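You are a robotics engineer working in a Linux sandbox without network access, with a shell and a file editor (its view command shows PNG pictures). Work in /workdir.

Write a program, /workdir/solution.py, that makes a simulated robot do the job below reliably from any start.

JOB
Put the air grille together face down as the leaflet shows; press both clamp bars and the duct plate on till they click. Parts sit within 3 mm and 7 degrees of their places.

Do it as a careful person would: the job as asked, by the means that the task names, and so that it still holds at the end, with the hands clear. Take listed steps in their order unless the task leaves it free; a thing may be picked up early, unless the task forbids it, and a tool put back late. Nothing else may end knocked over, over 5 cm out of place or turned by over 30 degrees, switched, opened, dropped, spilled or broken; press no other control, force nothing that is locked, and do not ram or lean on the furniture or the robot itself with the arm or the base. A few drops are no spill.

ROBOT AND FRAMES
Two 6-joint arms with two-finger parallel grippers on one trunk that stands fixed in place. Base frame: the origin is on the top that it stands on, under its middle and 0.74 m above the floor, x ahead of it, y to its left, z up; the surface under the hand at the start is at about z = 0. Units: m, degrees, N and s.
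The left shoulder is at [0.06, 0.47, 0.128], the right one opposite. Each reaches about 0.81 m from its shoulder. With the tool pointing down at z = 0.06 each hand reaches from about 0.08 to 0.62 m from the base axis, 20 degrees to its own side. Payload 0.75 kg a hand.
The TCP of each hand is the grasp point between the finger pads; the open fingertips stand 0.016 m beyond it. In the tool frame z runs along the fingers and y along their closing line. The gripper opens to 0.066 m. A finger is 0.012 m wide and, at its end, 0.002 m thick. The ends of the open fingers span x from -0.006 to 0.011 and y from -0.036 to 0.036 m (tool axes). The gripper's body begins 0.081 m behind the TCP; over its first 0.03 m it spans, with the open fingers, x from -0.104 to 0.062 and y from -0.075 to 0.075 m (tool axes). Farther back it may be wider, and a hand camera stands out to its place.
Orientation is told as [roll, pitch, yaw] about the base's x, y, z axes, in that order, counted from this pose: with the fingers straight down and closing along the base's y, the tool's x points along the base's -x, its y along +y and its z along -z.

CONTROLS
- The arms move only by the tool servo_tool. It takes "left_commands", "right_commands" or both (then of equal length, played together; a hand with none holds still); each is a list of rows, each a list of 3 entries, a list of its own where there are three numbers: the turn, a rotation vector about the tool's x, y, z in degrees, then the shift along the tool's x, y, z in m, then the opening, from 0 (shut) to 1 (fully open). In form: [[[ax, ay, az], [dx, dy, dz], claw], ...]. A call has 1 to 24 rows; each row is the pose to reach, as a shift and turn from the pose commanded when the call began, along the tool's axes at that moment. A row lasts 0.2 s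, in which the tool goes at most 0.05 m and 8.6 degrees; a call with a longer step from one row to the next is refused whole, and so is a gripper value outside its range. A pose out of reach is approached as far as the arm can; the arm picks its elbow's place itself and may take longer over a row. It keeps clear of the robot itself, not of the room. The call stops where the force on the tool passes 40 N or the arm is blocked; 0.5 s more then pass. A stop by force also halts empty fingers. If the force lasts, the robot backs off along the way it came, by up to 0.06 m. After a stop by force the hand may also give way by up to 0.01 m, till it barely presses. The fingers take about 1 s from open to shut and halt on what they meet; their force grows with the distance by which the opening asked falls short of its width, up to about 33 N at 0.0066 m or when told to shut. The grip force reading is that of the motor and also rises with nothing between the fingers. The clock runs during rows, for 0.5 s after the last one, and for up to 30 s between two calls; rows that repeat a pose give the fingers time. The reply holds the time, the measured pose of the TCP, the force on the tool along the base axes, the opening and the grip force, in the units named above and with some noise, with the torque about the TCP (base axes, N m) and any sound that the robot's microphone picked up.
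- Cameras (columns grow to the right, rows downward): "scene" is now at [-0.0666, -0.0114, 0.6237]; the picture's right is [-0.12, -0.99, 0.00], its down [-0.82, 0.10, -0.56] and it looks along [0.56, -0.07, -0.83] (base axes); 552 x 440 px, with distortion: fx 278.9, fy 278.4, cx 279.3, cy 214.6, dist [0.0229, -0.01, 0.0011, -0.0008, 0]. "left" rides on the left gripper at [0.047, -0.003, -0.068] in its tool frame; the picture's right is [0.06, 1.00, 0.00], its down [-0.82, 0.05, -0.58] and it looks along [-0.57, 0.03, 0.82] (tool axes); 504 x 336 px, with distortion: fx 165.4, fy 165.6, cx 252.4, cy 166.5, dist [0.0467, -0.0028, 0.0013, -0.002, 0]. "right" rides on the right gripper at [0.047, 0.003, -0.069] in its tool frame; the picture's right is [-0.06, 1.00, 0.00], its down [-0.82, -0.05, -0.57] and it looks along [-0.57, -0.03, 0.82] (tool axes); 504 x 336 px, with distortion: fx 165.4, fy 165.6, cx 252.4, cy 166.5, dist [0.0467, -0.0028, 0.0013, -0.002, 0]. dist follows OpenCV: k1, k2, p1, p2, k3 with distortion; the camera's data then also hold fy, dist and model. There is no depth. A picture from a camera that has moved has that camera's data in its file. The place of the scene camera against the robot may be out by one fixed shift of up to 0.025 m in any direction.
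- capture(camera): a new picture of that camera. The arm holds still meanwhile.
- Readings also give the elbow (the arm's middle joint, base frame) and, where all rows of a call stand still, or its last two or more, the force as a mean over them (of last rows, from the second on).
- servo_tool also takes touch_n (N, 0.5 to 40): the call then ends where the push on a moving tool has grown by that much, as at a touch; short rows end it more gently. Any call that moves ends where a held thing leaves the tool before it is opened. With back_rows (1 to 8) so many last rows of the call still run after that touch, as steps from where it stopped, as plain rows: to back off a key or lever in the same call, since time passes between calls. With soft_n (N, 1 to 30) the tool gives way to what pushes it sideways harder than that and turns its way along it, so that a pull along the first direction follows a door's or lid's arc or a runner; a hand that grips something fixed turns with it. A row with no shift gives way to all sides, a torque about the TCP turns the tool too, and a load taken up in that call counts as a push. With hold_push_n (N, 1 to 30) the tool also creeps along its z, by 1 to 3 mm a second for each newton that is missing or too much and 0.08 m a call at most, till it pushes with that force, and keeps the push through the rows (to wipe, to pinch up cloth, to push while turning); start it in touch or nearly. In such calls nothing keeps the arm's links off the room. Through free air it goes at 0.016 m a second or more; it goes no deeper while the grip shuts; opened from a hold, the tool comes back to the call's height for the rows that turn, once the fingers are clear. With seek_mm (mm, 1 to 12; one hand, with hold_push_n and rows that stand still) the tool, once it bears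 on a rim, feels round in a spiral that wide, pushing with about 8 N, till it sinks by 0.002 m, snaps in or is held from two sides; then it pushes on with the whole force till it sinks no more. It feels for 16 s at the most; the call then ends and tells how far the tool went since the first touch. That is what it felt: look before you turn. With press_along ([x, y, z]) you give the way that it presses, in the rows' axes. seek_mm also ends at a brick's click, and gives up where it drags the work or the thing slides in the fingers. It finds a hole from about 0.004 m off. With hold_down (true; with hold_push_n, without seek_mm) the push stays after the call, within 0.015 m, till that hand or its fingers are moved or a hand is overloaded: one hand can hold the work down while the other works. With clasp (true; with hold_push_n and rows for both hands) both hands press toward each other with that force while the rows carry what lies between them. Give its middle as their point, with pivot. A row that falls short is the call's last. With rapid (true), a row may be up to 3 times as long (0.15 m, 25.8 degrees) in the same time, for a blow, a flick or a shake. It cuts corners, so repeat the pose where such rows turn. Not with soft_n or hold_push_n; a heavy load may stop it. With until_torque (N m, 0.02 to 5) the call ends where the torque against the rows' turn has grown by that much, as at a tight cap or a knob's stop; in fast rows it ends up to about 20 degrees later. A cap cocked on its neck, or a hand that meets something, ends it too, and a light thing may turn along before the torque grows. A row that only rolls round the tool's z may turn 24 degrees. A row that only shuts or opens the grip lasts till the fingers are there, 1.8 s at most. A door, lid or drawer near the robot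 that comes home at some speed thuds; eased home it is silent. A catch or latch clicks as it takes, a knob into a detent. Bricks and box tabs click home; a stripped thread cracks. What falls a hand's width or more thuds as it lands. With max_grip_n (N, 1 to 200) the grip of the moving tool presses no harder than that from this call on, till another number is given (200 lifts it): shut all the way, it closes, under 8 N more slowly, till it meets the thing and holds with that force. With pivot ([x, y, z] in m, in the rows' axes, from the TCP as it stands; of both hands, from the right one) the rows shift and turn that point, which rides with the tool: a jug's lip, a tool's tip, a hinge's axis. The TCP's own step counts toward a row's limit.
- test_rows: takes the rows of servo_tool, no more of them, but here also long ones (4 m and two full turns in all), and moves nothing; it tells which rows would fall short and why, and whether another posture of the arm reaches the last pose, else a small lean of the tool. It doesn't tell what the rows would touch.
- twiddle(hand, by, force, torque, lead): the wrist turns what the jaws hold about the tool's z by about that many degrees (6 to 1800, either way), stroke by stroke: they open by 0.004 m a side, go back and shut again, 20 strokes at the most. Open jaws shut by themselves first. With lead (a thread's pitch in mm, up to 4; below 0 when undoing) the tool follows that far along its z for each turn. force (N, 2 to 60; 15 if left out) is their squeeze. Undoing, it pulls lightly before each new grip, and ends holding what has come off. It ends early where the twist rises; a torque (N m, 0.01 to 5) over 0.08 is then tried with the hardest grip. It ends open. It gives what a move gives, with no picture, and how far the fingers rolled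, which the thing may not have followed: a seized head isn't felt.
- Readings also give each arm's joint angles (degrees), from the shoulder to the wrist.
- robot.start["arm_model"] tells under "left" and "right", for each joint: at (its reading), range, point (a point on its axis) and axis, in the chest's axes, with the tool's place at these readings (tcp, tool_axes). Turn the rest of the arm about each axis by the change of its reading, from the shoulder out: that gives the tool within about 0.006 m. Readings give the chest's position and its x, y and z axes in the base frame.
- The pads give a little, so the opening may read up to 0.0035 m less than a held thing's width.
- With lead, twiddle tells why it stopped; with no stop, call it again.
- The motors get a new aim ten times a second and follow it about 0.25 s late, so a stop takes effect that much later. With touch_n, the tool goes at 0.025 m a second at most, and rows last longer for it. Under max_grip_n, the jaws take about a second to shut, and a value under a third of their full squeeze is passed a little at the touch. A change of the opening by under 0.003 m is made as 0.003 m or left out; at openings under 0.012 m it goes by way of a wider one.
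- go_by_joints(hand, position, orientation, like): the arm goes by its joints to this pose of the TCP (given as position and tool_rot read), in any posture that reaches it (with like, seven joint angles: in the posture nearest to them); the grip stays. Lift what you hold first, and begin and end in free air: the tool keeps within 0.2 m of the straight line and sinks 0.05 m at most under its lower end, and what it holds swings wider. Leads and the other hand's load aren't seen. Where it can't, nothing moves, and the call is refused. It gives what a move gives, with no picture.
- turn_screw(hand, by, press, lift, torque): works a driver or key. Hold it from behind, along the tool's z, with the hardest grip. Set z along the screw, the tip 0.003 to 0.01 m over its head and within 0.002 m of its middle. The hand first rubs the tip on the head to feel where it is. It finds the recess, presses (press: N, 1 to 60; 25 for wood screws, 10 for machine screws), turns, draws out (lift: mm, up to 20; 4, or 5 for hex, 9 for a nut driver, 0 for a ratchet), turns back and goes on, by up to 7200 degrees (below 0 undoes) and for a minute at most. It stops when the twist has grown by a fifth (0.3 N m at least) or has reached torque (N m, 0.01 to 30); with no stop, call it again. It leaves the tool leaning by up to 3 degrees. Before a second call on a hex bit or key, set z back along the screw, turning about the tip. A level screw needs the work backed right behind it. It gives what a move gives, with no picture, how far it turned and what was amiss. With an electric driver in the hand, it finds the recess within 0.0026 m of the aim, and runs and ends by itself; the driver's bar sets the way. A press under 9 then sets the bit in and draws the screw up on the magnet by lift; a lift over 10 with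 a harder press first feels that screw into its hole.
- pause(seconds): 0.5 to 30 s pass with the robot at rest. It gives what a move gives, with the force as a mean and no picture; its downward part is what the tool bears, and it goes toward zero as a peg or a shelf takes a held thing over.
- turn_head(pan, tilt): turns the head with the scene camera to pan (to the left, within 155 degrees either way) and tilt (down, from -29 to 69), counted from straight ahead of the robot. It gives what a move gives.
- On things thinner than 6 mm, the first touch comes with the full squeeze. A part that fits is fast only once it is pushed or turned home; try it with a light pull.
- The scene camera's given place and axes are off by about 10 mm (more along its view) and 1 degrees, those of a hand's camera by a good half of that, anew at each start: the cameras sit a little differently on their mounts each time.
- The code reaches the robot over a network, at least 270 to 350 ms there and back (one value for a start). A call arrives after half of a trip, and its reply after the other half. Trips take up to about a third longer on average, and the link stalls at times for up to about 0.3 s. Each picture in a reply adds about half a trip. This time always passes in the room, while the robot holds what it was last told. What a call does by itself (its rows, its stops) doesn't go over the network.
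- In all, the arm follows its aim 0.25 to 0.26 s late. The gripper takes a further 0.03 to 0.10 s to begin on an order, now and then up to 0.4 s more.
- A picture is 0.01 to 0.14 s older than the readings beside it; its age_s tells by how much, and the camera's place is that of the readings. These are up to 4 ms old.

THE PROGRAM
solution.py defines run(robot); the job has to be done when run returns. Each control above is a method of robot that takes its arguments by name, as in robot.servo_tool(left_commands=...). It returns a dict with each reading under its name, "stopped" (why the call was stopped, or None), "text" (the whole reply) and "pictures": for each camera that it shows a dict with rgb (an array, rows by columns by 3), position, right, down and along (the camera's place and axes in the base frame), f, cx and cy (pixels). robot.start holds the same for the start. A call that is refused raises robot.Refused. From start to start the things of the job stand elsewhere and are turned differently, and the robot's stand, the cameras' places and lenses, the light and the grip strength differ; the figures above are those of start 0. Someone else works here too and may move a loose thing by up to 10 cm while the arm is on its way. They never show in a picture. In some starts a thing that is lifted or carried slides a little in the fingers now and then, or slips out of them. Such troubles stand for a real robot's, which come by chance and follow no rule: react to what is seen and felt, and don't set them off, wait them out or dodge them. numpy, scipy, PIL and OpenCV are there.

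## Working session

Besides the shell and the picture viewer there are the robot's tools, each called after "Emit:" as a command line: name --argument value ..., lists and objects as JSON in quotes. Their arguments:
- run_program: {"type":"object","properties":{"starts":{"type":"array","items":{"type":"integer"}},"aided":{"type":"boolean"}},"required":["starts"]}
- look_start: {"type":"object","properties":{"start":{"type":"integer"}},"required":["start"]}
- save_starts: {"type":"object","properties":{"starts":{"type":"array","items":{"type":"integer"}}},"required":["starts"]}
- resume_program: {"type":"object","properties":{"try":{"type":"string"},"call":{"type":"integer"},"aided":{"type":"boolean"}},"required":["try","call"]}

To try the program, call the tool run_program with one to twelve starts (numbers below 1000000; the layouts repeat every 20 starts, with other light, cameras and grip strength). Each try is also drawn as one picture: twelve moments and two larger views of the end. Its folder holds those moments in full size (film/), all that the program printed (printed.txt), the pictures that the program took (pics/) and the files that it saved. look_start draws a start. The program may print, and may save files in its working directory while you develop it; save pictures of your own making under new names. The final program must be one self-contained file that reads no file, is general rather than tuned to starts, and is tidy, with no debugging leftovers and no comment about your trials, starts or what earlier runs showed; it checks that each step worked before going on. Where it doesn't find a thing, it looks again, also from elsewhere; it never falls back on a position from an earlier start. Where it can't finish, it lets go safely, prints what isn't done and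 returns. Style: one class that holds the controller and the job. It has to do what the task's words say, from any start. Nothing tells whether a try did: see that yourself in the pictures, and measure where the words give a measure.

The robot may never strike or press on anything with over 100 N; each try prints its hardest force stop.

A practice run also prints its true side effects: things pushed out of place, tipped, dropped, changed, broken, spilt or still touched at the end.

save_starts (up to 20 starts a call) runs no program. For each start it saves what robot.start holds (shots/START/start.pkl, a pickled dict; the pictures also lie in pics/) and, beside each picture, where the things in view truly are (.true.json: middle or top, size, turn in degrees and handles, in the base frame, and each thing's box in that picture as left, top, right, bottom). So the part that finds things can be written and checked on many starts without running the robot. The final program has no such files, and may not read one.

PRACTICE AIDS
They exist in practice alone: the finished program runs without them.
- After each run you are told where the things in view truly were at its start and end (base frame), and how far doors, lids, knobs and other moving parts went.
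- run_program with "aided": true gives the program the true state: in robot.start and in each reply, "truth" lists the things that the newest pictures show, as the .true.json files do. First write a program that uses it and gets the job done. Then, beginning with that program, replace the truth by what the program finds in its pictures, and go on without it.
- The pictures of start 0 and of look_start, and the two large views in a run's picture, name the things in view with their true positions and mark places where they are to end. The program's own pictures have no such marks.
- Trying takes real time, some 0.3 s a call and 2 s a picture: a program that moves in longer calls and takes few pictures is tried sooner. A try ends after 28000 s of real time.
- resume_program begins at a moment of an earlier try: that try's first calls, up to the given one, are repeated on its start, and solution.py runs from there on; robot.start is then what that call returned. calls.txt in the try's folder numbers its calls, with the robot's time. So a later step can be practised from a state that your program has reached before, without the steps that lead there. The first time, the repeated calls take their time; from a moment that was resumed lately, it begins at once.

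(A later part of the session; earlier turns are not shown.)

```bash
cd /workdir && cat build.sh && wc -l src/*.py && cat src/a_geom.py src/b_shape.py src/c_parts.py
```

```text
#!/bin/bash
cd /workdir
if [ "$1" = dev ]; then cat src/[a-f]_*.py src/z_debug.py > solution.py; else cat src/[a-f]_*.py > solution.py; fi
python -c "import ast;ast.parse(open('solution.py').read())"; wc -l solution.py
   55 src/a_geom.py
   93 src/b_shape.py
   94 src/c_parts.py
  293 src/d_vision.py
  129 src/e_arm.py
  674 src/f_job.py
   96 src/z_debug.py
 1434 total
"""Puts the air grille together: slats, clamp bars, filter cassette, duct plate, draught shutter.

Every part is a small solid model whose edges are fitted to the camera pictures. A part in the
hand is steered into place by measuring it and its seat in one and the same picture.
Lengths are in millimetres and angles in degrees, except in the calls to the robot.
"""
from itertools import product
from types import SimpleNamespace as Record

import cv2
import numpy as np
from numpy.linalg import inv, norm
from scipy.optimize import least_squares
from scipy.spatial import ConvexHull
from scipy.spatial.transform import Rotation


# ---------------------------------------------------------------- poses (4 x 4 matrices)

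def pose(position=(0, 0, 0), turn=(0, 0, 0)):
    """A pose from a position and a rotation vector."""
    T = np.eye(4)
    T[:3, :3] = cv2.Rodrigues(np.radians(np.array(turn, float)))[0]
    T[:3, 3] = position
    return T


def flat(x=0, y=0, z=0, yaw=0):
    return pose((x, y, z), (0, 0, yaw))


def unpose(T):
    """Position and rotation vector as six numbers."""
    return np.r_[T[:3, 3], Rotation.from_matrix(T[:3, :3]).as_rotvec(degrees=True)]


def apply(T, points):
    return np.asarray(points, float) @ T[:3, :3].T + T[:3, 3]


def yaw_of(T):
    return np.degrees(np.arctan2(T[1, 0], T[0, 0]))


def tilt_of(T):
    return np.degrees(np.arccos(np.clip(T[2, 2], -1, 1)))


def wrap(angle, period=360):
    return (angle + period / 2) % period - period / 2


def level(T, z=None):
    """The same pose without its tilt."""
    return flat(T[0, 3], T[1, 3], T[2, 3] if z is None else z, yaw_of(T))

# ---------------------------------------------------------------- solid models

PAINT = dict(table=(170, 150, 125), board=(185, 145, 95), white=(220, 212, 198), black=(55, 53, 50),
             orange=(200, 100, 62), teal=(72, 125, 115), mesh=(68, 65, 61), steel=(150, 150, 150),
             flap=(90, 90, 90), shadow=(60, 58, 55))


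def box(paint, xs, ys, zs):
    return [(np.array([(x, y, z) for x in xs for y in ys for z in zs], float), paint)]


def prism(paint, section, axis, ends):
    return [(np.array([np.insert(p, axis, e) for p in np.array(section, float) for e in ends]), paint)]


def disc(paint, radius, zs, sides=24):
    angles = np.arange(sides) * 2 * np.pi / sides
    return prism(paint, radius * np.c_[np.cos(angles), np.sin(angles)], 2, zs)


def ring(paint, radii, zs, sides=24):
    angles = np.array([0, 0, 1, 1]) * 2 * np.pi / sides
    section = np.tile(radii, 2)[:, None] * np.c_[np.cos(angles), np.sin(angles)]
    return around(prism(paint, section, 2, zs), sides)


def moved(solids, T):
    return [(apply(T, corners), paint) for corners, paint in solids]


def around(solids, copies):
    return [s for k in range(copies) for s in moved(solids, flat(yaw=360 * k / copies))]


def model(solids, spacing=2.5):
    """Convex solids as face planes for ray casting, with points spread along their edges."""
    faces, points, spans = [], [], []
    for corners, _ in solids:
        planes = ConvexHull(corners).equations
        planes = planes[np.unique(planes.round(5) + 0.0, axis=0, return_index=True)[1]]
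        faces.append(planes)
        on = (abs(corners @ planes[:, :3].T + planes[:, 3]) < 1e-4).astype(int)
        for i, j in np.argwhere(np.triu(on @ on.T == 2, 1)):
            count = max(1, int(norm(corners[j] - corners[i]) / spacing))
            span = (corners[j] - corners[i]) / count
            points += [corners[i] + (k + 0.5) * span for k in range(count)]
            spans += [span] * count
    # The few edges across a long thin part are all that tells where it ends, so they count for more.
    spans = np.array(spans)
    lengthwise = abs(spans[:, 0]) > abs(spans[:, 1:]).max(1)
    crosswise = abs(spans[:, 1]) > abs(spans[:, ::2]).max(1)
    emphasis = np.where(crosswise, np.clip(lengthwise.sum() / max(3 * crosswise.sum(), 1), 1, 16), 1)
    most = max(map(len, faces))
    middles = np.array([corners.mean(0) for corners, _ in solids])
    return Record(solids=solids, planes=np.array([np.resize(f, (most, 4)) for f in faces]),
                  points=np.array(points), spans=spans, emphasis=emphasis, middles=middles,
                  radii=np.array([norm(c - m, axis=1).max() for (c, _), m in zip(solids, middles)]),
                  colours=np.array([PAINT[paint] for _, paint in solids], float))


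def only(shape, keep):
    """The model with just some of its edge points."""
    return Record(**{**vars(shape), **{key: vars(shape)[key][keep] for key in ('points', 'spans', 'emphasis')}})


def buried(bodies, points):
    """How many of the points lie inside (model, pose) bodies."""
    return sum((np.einsum('ijk,lk->lij', shape.planes, np.c_[points, np.ones(len(points))] @ inv(T).T) < 0)
               .all(2).any(1).sum() for shape, T in bodies)


def cast(bodies, rays):
    """Depth, colour and normal where unit rays from the camera first meet (model, pose) bodies."""
    depth = np.full(len(rays), np.inf)
    colour, normal = np.zeros((2, len(rays), 3))
    for shape, T in bodies:
        origin, local = inv(T)[:3, 3], rays @ T[:3, :3]
        towards = shape.middles - origin
        ray, solid = np.nonzero((towards ** 2).sum(1) - (local @ towards.T) ** 2 < shape.radii ** 2)
        planes = shape.planes[solid]
        slope = np.einsum('ijk,ik->ij', planes[..., :3], local[ray]) + 1e-12
        reach = -(shape.planes[..., :3] @ origin + shape.planes[..., 3])[solid] / slope
        entries = np.where(slope < 0, reach, -np.inf)
        entry = entries.max(1)
        hit = np.flatnonzero((entry > 0) & (entry < np.where(slope > 0, reach, np.inf).min(1))
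                             & (entry < depth[ray]))
        hit = hit[np.argsort(-entry[hit])]
        depth[ray[hit]] = entry[hit]
        colour[ray[hit]] = shape.colours[solid[hit]]
        normal[ray[hit]] = planes[hit, entries[hit].argmax(1), :3] @ T[:3, :3].T
    return depth, colour, normal


# ---------------------------------------------------------------- the parts (origin: middle of the underside)

def frame_solids():
    """The slots run along x; the combs and the seats of the clamp bars lie at x = -50 and 50."""
    wall = prism('white', [(80, 3), (84, 3), (84, 44), (81.1, 44), (80, 40)], 0, (-84, 84))
    solids = around(wall + box('white', (-105, 105), (80, 105), (0, 3)), 4)
    comb = box('black', (45, 55), (-80, 80), (3, 4))
    for y in range(-70, 71, 20):
        tooth = [(y + s * w, z) for s in (-1, 1) for w, z in ((7.85, 4), (7.85, 12), (5.85, 16))]
        comb += prism('black', tooth, 0, (45, 55))
    for ys in ((-80, -74), (74, 80)):
        comb += box('black', (43.35, 56.65), ys, (12, 24))
        for s in (-1, 1):
            post = [(50 + s * w, z) for w, z in ((6.65, 12), (10.35, 12), (10.35, 33.4), (8.85, 33.4), (6.65, 29.9))]
            comb += prism('black', post, 1, ys)
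    return solids + around(comb, 2)


def cassette_solids():
    quarter = box('teal', (-79, 71.5), (71.5, 79), (0, 8)) + box('teal', (10, 71.5), (-2.9, 2.9), (1, 8))
    return around(quarter, 4) + disc('teal', 11, (1, 24)) + box('mesh', (-71.5, 71.5), (-71.5, 71.5), (1, 5.6))


def plate_solids():
    return (box('steel', (-88.5, 88.5), (-88.5, 88.5), (0, 11)) + ring('steel', (37.6, 40), (11, 46))
            + ring('steel', (33.3, 37.6), (11, 23.5)))


def shutter_solids():
    """The tab runs along x."""
    return (ring('white', (31.5, 36), (0, 18)) + disc('flap', 31.5, (1, 7))
            + box('white', (-31.5, 31.5), (-2, 2), (2, 18)) + box('white', (-17.5, 17.5), (-2, 2), (18, 38)))


def finger_solids(opening, whole=False):
    """The fingertips in the tool frame or, if `whole`, all of the fingers that the camera sees."""
    tip = ((-2.2, 8.0), (0.3, 1.2), 16)
    pieces = [[tip, ((-10.7, 13.4), (2.4, 11.8), -10)]]
    if whole:
        pieces = [[tip, ((-20, 18), (3.5, 21), -36), ((-45, 18), (4, 26), -85)],
                  [((-20, 17), (4, 22), -33), ((-20, 21), (4, 34), -42), ((-20, 21), (4, 42), -85)]]
    return [(np.array([(x, side * (opening / 2 + y), z) for xs, ys, z in piece for x in xs for y in ys]), 'black')
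            for piece in pieces for side in (-1, 1)]


def kind(name, solids, period, floor, **handling):
    """A sort of thing: it looks the same every `period` degrees and usually rests at height `floor`.

    The fingertips take it at `pinch`, from directions `every` so many degrees and with at least `lean`, open by
    `wide` before and by `loose` after; they then read about `thick`. It enters its seat with its underside at
    height `mouth`. `cue` weighs red, green and blue so that it stands out from its surroundings.
    """
    shape = model(solids)
    size = np.ptp(shape.points, axis=0)
    return Record(name=name, shape=shape, period=period, floor=floor, ground='board' if floor else 'table',
                  radius=norm(shape.points[:, :2], axis=1).max(), top=size[2], slim=size[0] > 5 * size[1],
                  **{'every': 180, 'lean': 0, 'mouth': 44, **handling})


WHITENESS, REDNESS = (0, 0, 1), (2.5, -2.5, 0)
SLAT = kind('slat', box('white', (-79, 79), (-1.5, 1.5), (0, 20)), 180, 9,
            pinch=(-35, 0, 8), lean=10, wide=22, loose=9, thick=1.8, cue=WHITENESS)
FLAT_SLAT = kind('slat', box('white', (-79, 79), (-10, 10), (0, 2.5)), 180, 0,
                 pinch=(-35, 0, -3), wide=32, loose=30, thick=18.7, cue=WHITENESS)
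BAR = kind('clamp bar', box('orange', (-79.5, 79.5), (-6, 6), (0, 10)), 180, 9,
           pinch=(-36, 0, 2), lean=10, wide=26, loose=20, thick=10.7, cue=REDNESS)
SIDEWAYS_BAR = kind('clamp bar', box('orange', (-79.5, 79.5), (-5, 5), (0, 12)), 180, 9,
                    pinch=(-36, 0, 2), lean=10, wide=26, loose=20, thick=8.7, cue=REDNESS)
CASSETTE = kind('filter cassette', cassette_solids(), 90, 9, pinch=(0, 0, 11), every=15, wide=50, loose=36, thick=20.6)
PLATE = kind('duct plate', plate_solids(), 90, 9, pinch=(0, 38.8, 29), every=15, wide=26, loose=16, thick=2.2)
SHUTTER = kind('draught shutter', shutter_solids(), 180, 9, pinch=(0, 0, 23), wide=30, loose=16, thick=3.8, mouth=82)
FRAME = kind('frame', frame_solids(), 180, 0, pinch=(0, 82, 32), every=90, wide=24, loose=20, thick=3)
RACK = kind('row of slats', [s for k in range(-3, 4) for s in moved(SLAT.shape.solids, flat(0, 28 * k))], 180, 9)
# What a long part becomes by a quarter turn about its length.
SLAT.rolled, FLAT_SLAT.rolled, BAR.rolled, SIDEWAYS_BAR.rolled = FLAT_SLAT, SLAT, SIDEWAYS_BAR, BAR


def assembled(parts):
    """The frame with parts in it as one thing, without the edges that are lost in its shadows."""
    solids = list(FRAME.shape.solids)
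    for part in parts:
        solids += moved(part.kind.shape.solids, part.seat)
        if part.kind is SLAT:
            solids += moved(box('shadow', (-81, 81), (-20, 20), (-4, -3.5)), part.seat)
        if part.kind is PLATE:
            solids += moved(ring('shadow', (37.4, 37.6), (11, 45.8)) + disc('shadow', 37.5, (11, 23.6)), part.seat)
    shape = model(solids)
    shape.emphasis[:] = 1
    x, y, z = shape.points.T
    inside, radius = np.maximum(abs(x), abs(y)) < 82, np.hypot(x, y)
    shaded = inside & (z < 20) & (y < max([part.seat[1, 3] + 8 for part in parts if part.kind is SLAT], default=-99))
    shiny = (radius < 41) & (z > 46) & ((z < 81.9) | (radius > 37.7))
    return Record(**{**vars(FRAME), 'shape': only(shape, ~shaded & ~shiny & ((z > 0.6) | ~inside))})
```

```bash
cd /workdir && cat src/d_vision.py src/e_arm.py
```

```text
# ---------------------------------------------------------------- fitting models to pictures

CHANNELS = np.array([[0.3, 0.5, 0.2], [2.5, -2.5, 0], [0, 2.5, -2.5]])    # light, red-green, green-blue


def project(view, points):
    """Pixels of points given in the camera's frame."""
    x, y = np.moveaxis(points[..., :2] / np.maximum(points[..., 2:], 1), -1, 0)
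    k1, k2, p1, p2 = view.dist[:4]
    r = np.minimum(x * x + y * y, 6)
    gain = 1 + k1 * r + k2 * r * r
    return np.stack([x * gain + 2 * p1 * x * y + p2 * (r + 2 * x * x),
                     y * gain + 2 * p2 * x * y + p1 * (r + 2 * y * y)], -1) * view.focal + view.centre


def rays_of(view, pixels):
    rays = np.c_[(pixels - view.centre) / view.focal, np.ones(len(pixels))]
    for _ in range(8):
        rays[:, :2] += 0.8 * (pixels - project(view, 10 * rays)) / view.focal
    return rays / norm(rays, axis=1, keepdims=True)


def make_view(picture):
    """A picture with its lens and, as `camera`, its pose as the robot reports it."""
    camera = np.eye(4)
    axes = np.transpose([picture['right'], picture['down'], picture['along']])
    camera[:3, :3] = Rotation.from_matrix(axes).as_matrix()
    camera[:3, 3] = 1000 * np.array(picture['position'])
    rgb = cv2.GaussianBlur(np.asarray(picture['rgb'], np.float32), (0, 0), 0.6)
    return Record(rgb=rgb, camera=camera, dist=picture['dist'], size=np.array(rgb.shape[1::-1]),
                  focal=np.array([picture['f'], picture['fy']]),
                  centre=np.array([picture['cx'], picture['cy']]),
                  hidden=np.zeros(rgb.shape[:2], bool), fingers=[], maps={})


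def features(rgb):
    """Brightness and two colour differences, in a form that does not change with the exposure."""
    return np.log(rgb + 20) @ CHANNELS.T.astype(np.float32)


def outline(view, shape, T, others=(), ground='table', clip=True):
    """The edges of a model at pose T (camera frame) that should show, and the step across each."""
    points = apply(T, shape.points)
    pixels = project(view, points)
    seen = points[:, 2] > 10
    if clip:
        seen &= ((pixels > 3) & (pixels < view.size - 4)).all(1)
        seen[seen] = ~view.hidden[tuple(pixels[seen].round().astype(int).T[::-1])] | (shape.emphasis[seen] > 1)
    index = np.flatnonzero(seen)
    bodies = [(shape, T), *others, *(view.fingers if clip else ())]
    distance = norm(points[index], axis=1)
    free = cast(bodies, points[index] / distance[:, None])[0] > distance - 0.3
    index, distance = index[free], distance[free]
    along = project(view, apply(T, shape.points[index] + shape.spans[index] / 10)) - pixels[index]
    length = norm(along, axis=1) + 1e-9
    across = along[:, ::-1] * (-1, 1) / length[:, None]
    step, bend, joined, facing = 0, 0, True, 0
    for side in (-1, 1):
        rays = rays_of(view, pixels[index] + 0.6 * side * across)
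        depth, colour, normal = cast(bodies, rays)
        shade = 0.55 + 0.45 * np.maximum(normal @ T[:3, 2], 0) ** 2
        step = step + side * features(np.where(np.isinf(depth)[:, None], PAINT[ground], colour * shade[:, None]))
        near = abs(depth - distance) < 0.025 * distance
        joined = joined & near
        facing = facing + side * ((depth < 1.2 * distance) * (1 + normal @ T[:3, 2]) + near)
        bend = bend + side * np.array([rays * np.minimum(depth, 1e4)[:, None], normal])
    # Inside corners and the line where a part stands lie in shadow: little brightness step shows there.
    shaded = joined & ((bend[0] * bend[1]).sum(1) < 0) | (shape.points[index, 2] < 0.1)
    step[shaded, 0] -= np.clip(step[shaded, 0], -0.55, 0.55)
    # The outline of an orange or teal part is told by its colour alone.
    coloured = abs(step[:, 1]) > 0.8
    step[coloured, 0] = 0
    contrast = norm(step, axis=1)
    keep = contrast > 0.25
    weight = np.minimum(10 * length, 4) * np.minimum(contrast, 0.7) * np.where(shaded, 0.4, 1)
    return Record(index=index[keep], points=shape.points[index[keep]], pixels=pixels[index[keep]],
                  across=across[keep], step=step[keep] / contrast[keep, None], weight=weight[keep],
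                  outward=-np.sign(facing[keep]), emphasis=(weight * shape.emphasis[index])[keep],
                  faint=np.where(coloured, 0.1, 0.05)[keep, None])


def crossings(view, edges, reach):
    """Offsets and strengths of the picture's steps of the expected kind across each edge point."""
    offsets = np.arange(-reach - 1.5, reach + 1.6, 0.5)
    grid = edges.pixels[:, None] + offsets[:, None] * edges.across[:, None]
    along = edges.across[:, None, ::-1] * (-1, 1)
    rgb = sum(cv2.remap(view.rgb, (grid + k * along).astype(np.float32), None, cv2.INTER_CUBIC,
                        borderMode=cv2.BORDER_REPLICATE) for k in (-1, 0, 1)) / 3 + 20
    rgb = np.maximum(rgb, 10)
    light = rgb @ CHANNELS[0]
    profile = (rgb / light[..., None]) @ CHANNELS.T
    profile[..., 0] = light / light.mean(1, keepdims=True)
    change = profile[:, 2:] - profile[:, :-2]
    slope = np.einsum('ijk,ik->ij', change, edges.step)
    before, here, after = slope[:, :-2], slope[:, 1:-1], slope[:, 2:]
    peak = (here > before) & (here >= after) & (here > 0)
    fine = 0.25 * (before - after) / np.minimum(before - 2 * here + after, -1e-9)
    return offsets[2:-2] + fine * peak, peak * here ** 2 / (here ** 2 + edges.faint ** 2)


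def refine(view, shape, T, slack, others=(), ground='table', prior=None, reaches=(6, 3, 2)):
    """Fits a model's pose (camera frame) to the picture.

    `slack` is how far it may be from `prior` along and about each of the model's own axes.
    Gives the pose, the share of the expected edges that were found, and how much of them is in view.
    """
    prior, swell = T if prior is None else prior, 0
    # Glare and blur make a thin part look thicker by `swell` pixels, which must not pass for nearness.
    stiffness = np.diag(1 / np.square([*slack, 1 if shape.emphasis.max() > 1 else 0.01]))
    nudges = [pose(d[:3], d[3:]) for d in np.eye(6) * 0.01]
    for reach in reaches:
        edges = outline(view, shape, T, others, ground)
        if len(edges.points) < 8:
            return Record(pose=T, score=0.0, seen=0.0, spread=np.asarray(slack, float))
        offsets, strength = crossings(view, edges, reach)

        def shift(at):
            moves = project(view, apply(at, edges.points)) - edges.pixels
            return (moves * edges.across).sum(1) + swell * edges.outward

        for blur in np.geomspace(reach / 2, max(reach / 6, 0.45), 6):
            now = shift(T)
            gaps = offsets - now[:, None]
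            votes = strength * np.exp(-0.5 * (gaps / blur) ** 2)
            weights = edges.emphasis / (votes.sum(1) + 0.15) / (8 * blur ** 2)
            rates = np.transpose([(shift(T @ nudge) - now) / 0.01 for nudge in nudges] + [edges.outward])
            certainty = rates.T @ (rates * (weights * votes.sum(1))[:, None]) + stiffness
            pull = rates.T @ (weights * (votes * gaps).sum(1)) - stiffness @ [*unpose(inv(prior) @ T), swell]
            change = np.linalg.solve(certainty, pull)
            T, swell = T @ pose(change[:3], change[3:6]), swell + change[6]
    found = (strength * np.exp(-0.5 * ((offsets - shift(T)[:, None]) / 0.7) ** 2)).max(1)
    return Record(pose=T, score=np.average(found, weights=edges.emphasis), seen=edges.weight.sum(),
                  spread=np.sqrt(np.diag(inv(certainty)))[:6], edges=edges, found=found, swell=swell)


def step_maps(view, tolerance):
    """For each channel and 16 directions: how clear a rising step lies within `tolerance` pixels."""
    if tolerance not in view.maps:
        image = cv2.GaussianBlur(features(view.rgb), (0, 0), 0.6)
        dx, dy = (cv2.Sobel(image, cv2.CV_32F, *order, scale=1 / 8) for order in ((1, 0), (0, 1)))
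        size = np.hypot(dx, dy)
        clear = size ** 2 / (size ** 2 + 0.05 ** 2) * ~view.hidden[..., None]
        kernel = cv2.getStructuringElement(cv2.MORPH_ELLIPSE, (2 * tolerance + 1,) * 2)
        maps = []
        for angle in np.arange(16, dtype=np.float32) * np.float32(np.pi / 8):
            match = np.maximum((dx * np.cos(angle) + dy * np.sin(angle)) / (size + 1e-6), 0) ** 8
            maps.append(cv2.GaussianBlur(cv2.dilate(clear * match, kernel), (0, 0), 1))
        view.maps[tolerance] = np.array(maps)
    return view.maps[tolerance]


def sweep(view, shape, T, shifts, tolerance, others=(), ground='table'):
    """How well the model matches at pose T (camera frame) moved by each of the shifts."""
    scores = np.zeros(len(shifts))
    edges = outline(view, shape, T, others, ground, clip=False)
    if len(edges.points) < 8:
        return scores
    total = np.cumsum(edges.emphasis)
    hopeful = np.arange(len(shifts))
    for count in (40, 160):
        pick = np.searchsorted(total, (np.arange(count) + 0.5) / count * total[-1])
        channel = abs(edges.step[pick]).argmax(1)
        rising = edges.across[pick] * np.sign(edges.step[pick, channel])[:, None]
        direction = np.round(np.arctan2(rising[:, 1], rising[:, 0]) * 8 / np.pi).astype(int) % 16
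        pixels = project(view, (apply(T, edges.points[pick]) + shifts[hopeful, None]).astype(np.float32))
        inside = ((pixels > 0) & (pixels < view.size - 1)).all(2)
        u, v = np.moveaxis(np.clip(pixels + 0.5, 0, view.size - 1).astype(int), -1, 0)
        inside &= ~view.hidden[v, u]
        match = step_maps(view, tolerance)[direction, v, u, channel]
        scores[:] = 0
        scores[hopeful] = (match * inside).sum(1) / (inside.sum(1) + 0.2 * count)
        hopeful = np.argsort(-scores)[:max(50, len(shifts) // 12)]
    return scores


def search(view, kind, around, reach, turn, slack, others=(), tries=2, heights=(0,)):
    """Fits of a thing that lies within `reach` and `turn` of the pose `around`, best first.

    All poses are in the base frame here, those of the `others` that may hide the thing too.
    """
    to_camera = inv(view.camera)
    others = [(shape, to_camera @ T) for shape, T in others]
    distance = norm(apply(to_camera, around[:3, 3]))
    tolerance = 2 if distance > 400 else 3
    step = tolerance * distance / view.focal[0]
    tiles = int(np.ceil(reach / (0.25 * distance)))
    grid = np.linspace(-1, 1, 2 * int(np.ceil(reach / tiles / step)) + 1) * reach / tiles
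    shifts = np.array(list(product(grid, grid, heights))) @ around[:3, :3].T
    middles = (2 * np.arange(tiles) + 1) * reach / tiles - reach
    turn = min(turn, kind.period / 2)
    yaws = np.linspace(-turn, turn, 1 + 2 * int(turn / min(np.degrees(2 * step / kind.radius), 15) + 0.7))
    candidates = []
    for x, y, yaw in product(middles, middles, yaws if len(yaws) > 1 else [0]):
        T = around @ flat(x, y, 0, yaw)
        scores = sweep(view, kind.shape, to_camera @ T, shifts @ to_camera[:3, :3].T, tolerance, others, kind.ground)
        candidates += [(scores[i], pose(shifts[i]) @ T) for i in np.argsort(-scores)[:40]]
    starts = []
    for score, T in sorted(candidates, key=lambda c: -c[0]):
        if len(starts) < tries and score > 0.15 and all(gap(kind, T, S) > 4 * step for S in starts):
            starts.append(T)
    near = reach <= 15
    if near:
        starts += [around @ flat(x) for x in ((0, -5, 5) if kind.slim else (0,))]
    fits = [refine(view, kind.shape, to_camera @ T, slack, others, kind.ground, to_camera @ (around if near else T),
                   reaches=(2 * tolerance + 1, 4, 3, 2)) for T in starts]
    for fit in fits:
        fit.world = view.camera @ fit.pose
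    distinct = []
    for fit in sorted(fits, key=lambda fit: 0.004 * near * gap(kind, fit.world, around) - fit.score):
        if kind.name == BAR.name and redness(view, apply(fit.pose, [(x, 0, 10) for x in range(-70, 71, 10)])) < 0.42:
            continue
        if all(gap(kind, fit.world, better.world) > 8 for better in distinct):
            distinct.append(fit)
    return distinct


def follow_ends(view, kind, T, lengthwise):
    """Corrects the pose of a slat or bar in the fingers (camera frame, x pointing away) from where its ends show.

    Its far end tells how it has turned about the pads, its near end how far it has slid `lengthwise`.
    """
    cue = np.log(view.rgb + 20) @ np.float32(kind.cue)
    length, width, top = kind.shape.points.max(0)

    def across(poses, x, z, rows):
        """The cue on the part and on both sides of it, some rows of pixels from a place on it."""
        left, right = (project(view, (poses @ (x, y, z, 1))[:, :3]) for y in (width, -width))
        beside = (right - left) * (0.5 + 2 / norm(right - left, axis=1, keepdims=True))
        pixels = np.float32([(left + right) / 2 + side * beside + (0, rows) for side in (0, -1, 1)])
        return cv2.remap(cue, pixels, None, cv2.INTER_LINEAR, borderValue=np.nan)

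    def clear(rise):
        rise = np.nan_to_num(rise).clip(0)
        return rise ** 2 / (rise ** 2 + 0.07 ** 2) * (1 + 0.2 * np.minimum(rise, 0.5))

    pads, pitches = pose(np.add(kind.pinch, (0, 0, 3))), np.arange(-24, 24.1, 0.25)
    poses = np.array([T @ pads @ pose(turn=(0, pitch, 0)) @ inv(pads) for pitch in pitches])
    before, end, beyond = (across(poses, x, top, rows) for x, rows in ((length - 14, 0), (length, -1.5), (length, 1.5)))
    far = clear(np.min([end[0] - beyond[0], *(end[0] - end[1:]), *(before[0] - before[1:])], 0)) - abs(pitches) / 200
    if far.max() > 0.8:
        T = poses[far.argmax()]
    if not lengthwise:
        return T
    shifts = np.arange(-6, 6.1, 0.25)
    poses = np.array([T @ flat(shift) for shift in shifts])
    end, beyond = across(poses, -length, 0, 1.5), across(poses, -length, 0, -1.5)
    near = clear(end[0] - np.maximum(beyond[0], end[1:].min(0))) - (shifts / 5) ** 2
    if kind is SLAT:
        near += clear(across(poses, -length, top, 1.5)[0] - across(poses, -length, top, -1.5)[0]) / 2
    return poses[near.argmax()]


def gap(kind, A, B):
    """How far apart two poses of a thing lie on the table, at its rim."""
    return norm(A[:2, 3] - B[:2, 3]) + kind.radius * abs(np.radians(wrap(yaw_of(A) - yaw_of(B), kind.period))) / 2


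def nominal_mount(hand):
    side = SIDE[hand]
    return flat(47, -3 * side, -68.8) @ pose(turn=(-2 * side, -35, 0)) @ flat(yaw=90 - 3.43 * side)


def find_mount(view, hand, opening):
    """Where the camera really sits on the hand, from the outline of the fingertips."""
    lift = flat(z=11)
    tips = model(moved(finger_solids(opening), lift), 1)
    tips = only(tips, tips.points[:, 2] > 1.1)
    tips.emphasis[:] = 1
    T = inv(lift @ nominal_mount(hand))
    steps = np.arange(-21, 22, 1.5)
    shifts = np.array(list(product(steps, steps, steps[::2])))
    T = pose(shifts[sweep(view, tips, T, shifts, 2).argmax()]) @ T
    fit = refine(view, tips, T, (9, 9, 9, 0.5, 0.5, 0.5), reaches=(8, 5, 3, 2))
    return inv(fit.pose @ lift)


def hide_fingers(view, mount, opening):
    """Marks the part of a hand camera's picture that its own fingers cover."""
    view.fingers = [(model(finger_solids(opening, whole=True), 99), inv(mount))]
    u, v = np.meshgrid(np.arange(1.5, view.size[0], 4), np.arange(1.5, view.size[1], 4))
    covered = np.isfinite(cast(view.fingers, rays_of(view, np.c_[u.ravel(), v.ravel()]))[0]).reshape(u.shape)
    covered = cv2.resize(covered.astype(np.uint8), tuple(view.size), interpolation=cv2.INTER_NEAREST)
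    view.hidden = cv2.dilate(covered, np.ones((7, 7), np.uint8)) > 0


def redness(view, points):
    """How much redder than most of the picture it is at these points (camera frame)."""
    u, v = np.clip(project(view, points).round(), 0, view.size - 1).astype(int).T
    if view.hidden[v, u].all():
        return 0
    usual = np.median(features(view.rgb[::4, ::4][~view.hidden[::4, ::4]])[:, 1])
    return np.median(features(view.rgb[v, u][~view.hidden[v, u]])[:, 1]) - usual

# ---------------------------------------------------------------- the arms

SIDE = dict(left=1, right=-1)
DOWN = pose(turn=(0, 180, 0))
UPPER_ARM, FOREARM, HAND = np.array([60, 0, 300]), 300, 199.7
OPEN = 66.0
LONGEST = 590           # the greatest distance from shoulder to wrist that is used
HAND_BALLS = np.array([(-62, 0, -120), (10, -35, -120), (10, 35, -120), (45, 0, -95), (0, 0, -200), (0, 0, -45)])


def shoulder(hand):
    return np.array([60, 470 * SIDE[hand], 128])


def tool_pose(hand, joints):
    waist, lift, elbow, roll, wrist, spin = joints
    s = -SIDE[hand]
    return (flat(*shoulder(hand), s * waist) @ pose(turn=(0, lift, 0)) @ pose(UPPER_ARM, (0, elbow - 90, 0))
            @ pose((FOREARM, 0, 0), (s * roll, 0, 0)) @ pose(turn=(0, wrist, 0))
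            @ pose((HAND, 0, 0), (s * spin, 0, 0)) @ pose(turn=(0, 90, 0)))


def stretch(hand, T):
    """Distance from the shoulder to the wrist with the tool at T."""
    return norm(T[:3, 3] - HAND * T[:3, 2] - shoulder(hand))


def joint_angles(hand, T):
    wrist = T[:3, 3] - HAND * T[:3, 2] - shoulder(hand)
    upper, kink = norm(UPPER_ARM), np.arctan2(UPPER_ARM[0], UPPER_ARM[2])
    bend = np.arccos(np.clip((wrist @ wrist - upper ** 2 - FOREARM ** 2) / (2 * upper * FOREARM), -1, 1))
    lift = (np.arctan2(norm(wrist[:2]), wrist[2]) - kink
            - np.arctan2(FOREARM * np.sin(bend), upper + FOREARM * np.cos(bend)))
    waist, lift, elbow = np.degrees([np.arctan2(wrist[1], wrist[0]), lift, bend + kink])
    rest = inv(flat(yaw=waist) @ pose(turn=(0, lift + elbow - 90, 0))) @ T @ pose(turn=(0, -90, 0))
    roll, pitch, spin = Rotation.from_matrix(rest[:3, :3]).as_euler('XYX', degrees=True)
    s = -SIDE[hand]
    return np.array([s * waist, lift, elbow, s * roll, pitch, s * spin])


def hand_at(position, yaw, lean=0):
    """The tool pointing down with its camera looking along `yaw`, its fingers leaning that way."""
    return flat(*position, yaw) @ pose(turn=(0, -lean, 0)) @ DOWN


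def tips_at(position, yaw, lean=0):
    """As `hand_at`, with the position being that of the fingertips."""
    return hand_at(position, yaw, lean) @ pose((-3, 0, -16))


def raised(T, height):
    return pose((0, 0, height)) @ T


def withdrawn(T, distance):
    """The tool moved upwards within the plane of its fingers, clear of what is between them."""
    way = np.array([0, 0, 1]) - T[2, 1] * T[:3, 1]
    return pose(distance * way / norm(way)) @ T


def heading(hand, position):
    """The direction in which the arm points to reach a position."""
    x, y = position[:2] - shoulder(hand)[:2]
    return np.degrees(np.arctan2(y, x))


def joint_play(hand, T):
    """How far each joint has to be aimed off against its sag, and how far its friction holds it back."""
    out = norm((T[:3, 3] - HAND * T[:3, 2] - shoulder(hand))[:2]) - 200
    return (np.array([0, -0.35 - 0.0026 * out, -0.55, 0, 0, 0]),
            np.array([0.27, 0.3 + 0.0015 * out, 0.5, 0.12, 0.17, 0.33]))


def between(A, B, share):
    step = unpose(inv(A) @ B) * share
    return A @ pose(step[:3], step[3:])


def joint_offsets(sightings):
    """The offsets of both arms' joint readings with which the things seen lie level and stay where they are."""
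    def misfit(offsets):
        terms, earlier = [offsets / np.tile((1.7, 1, 1, 4, 4, 4), 2)], {}
        offsets = dict(zip(SIDE, offsets.reshape(2, 6)))
        for hand, thing, joints, in_tool in sightings:
            T = tool_pose(hand, joints + offsets[hand]) @ in_tool
            terms.append([(T[2, 3] - thing.kind.floor) / 1.5, *np.degrees(T[:2, 2]) / 0.35])
            before, seen_by = earlier.get(id(thing), (T, hand))
            step = unpose(inv(before) @ T)
            step[5] = wrap(step[5], thing.kind.period)
            terms.append(step[[0, 1, 5]] / ((1, 1, 0.4) if hand == seen_by else (3, 3, 2)))
            earlier[id(thing)] = T, hand
        return np.concatenate(terms)

    rough = least_squares(misfit, np.zeros(12), loss='soft_l1').x
    return dict(zip(SIDE, least_squares(misfit, rough, loss='cauchy', f_scale=2).x.reshape(2, 6)))


def hand_points(opening):
    """Points on the fingers and under the camera and the rail, in the tool frame."""
    fingers = [(3 + x * (5 + 0.25 * up), side * (opening / 2 + out * (2 + 0.42 * up)), 16 - up)
               for x, side, out, up in product((-1, 1), (-1, 1), (0, 0.35, 0.7, 1), (6, 14, 24, 36))]
    return np.array(fingers + [(x, y, -62) for x, y in product((50, 65), (-20, 0, 20))])


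def crowding(T, other=None):
    """How far a hand at T comes too near to the trunk, to what stands behind the work, or to another hand."""
    balls = apply(T, HAND_BALLS)
    trunk = 110 - norm(balls[:, :2], axis=1).min()
    ahead = (balls[:, 0] + 45 - 0.35 * balls[:, 2]).max() - max(T[0, 3], 440)
    beside = 0 if other is None else 115 - norm(balls[:, None] - apply(other, HAND_BALLS), axis=2).min()
    return max(trunk, 0) + max(beside, 0) + 0.3 * max(ahead, 0)


def within_reach(hand, T):
    """The pose, drawn towards the shoulder as far as need be."""
    inward = (shoulder(hand) - T[:3, 3]) * (1, 1, 0)
    while stretch(hand, T) > LONGEST:
        T = pose(2 * inward / norm(inward)) @ T
    return T


def rows_needed(A, B, pace):
    change = unpose(inv(A) @ B)
    return max(norm(change[:3]) / pace, norm(change[3:]) / 6, 1e-3)


def shares(A, B, pace):
    return np.linspace(0, 1, int(np.ceil(rows_needed(A, B, pace))) + 1)
```

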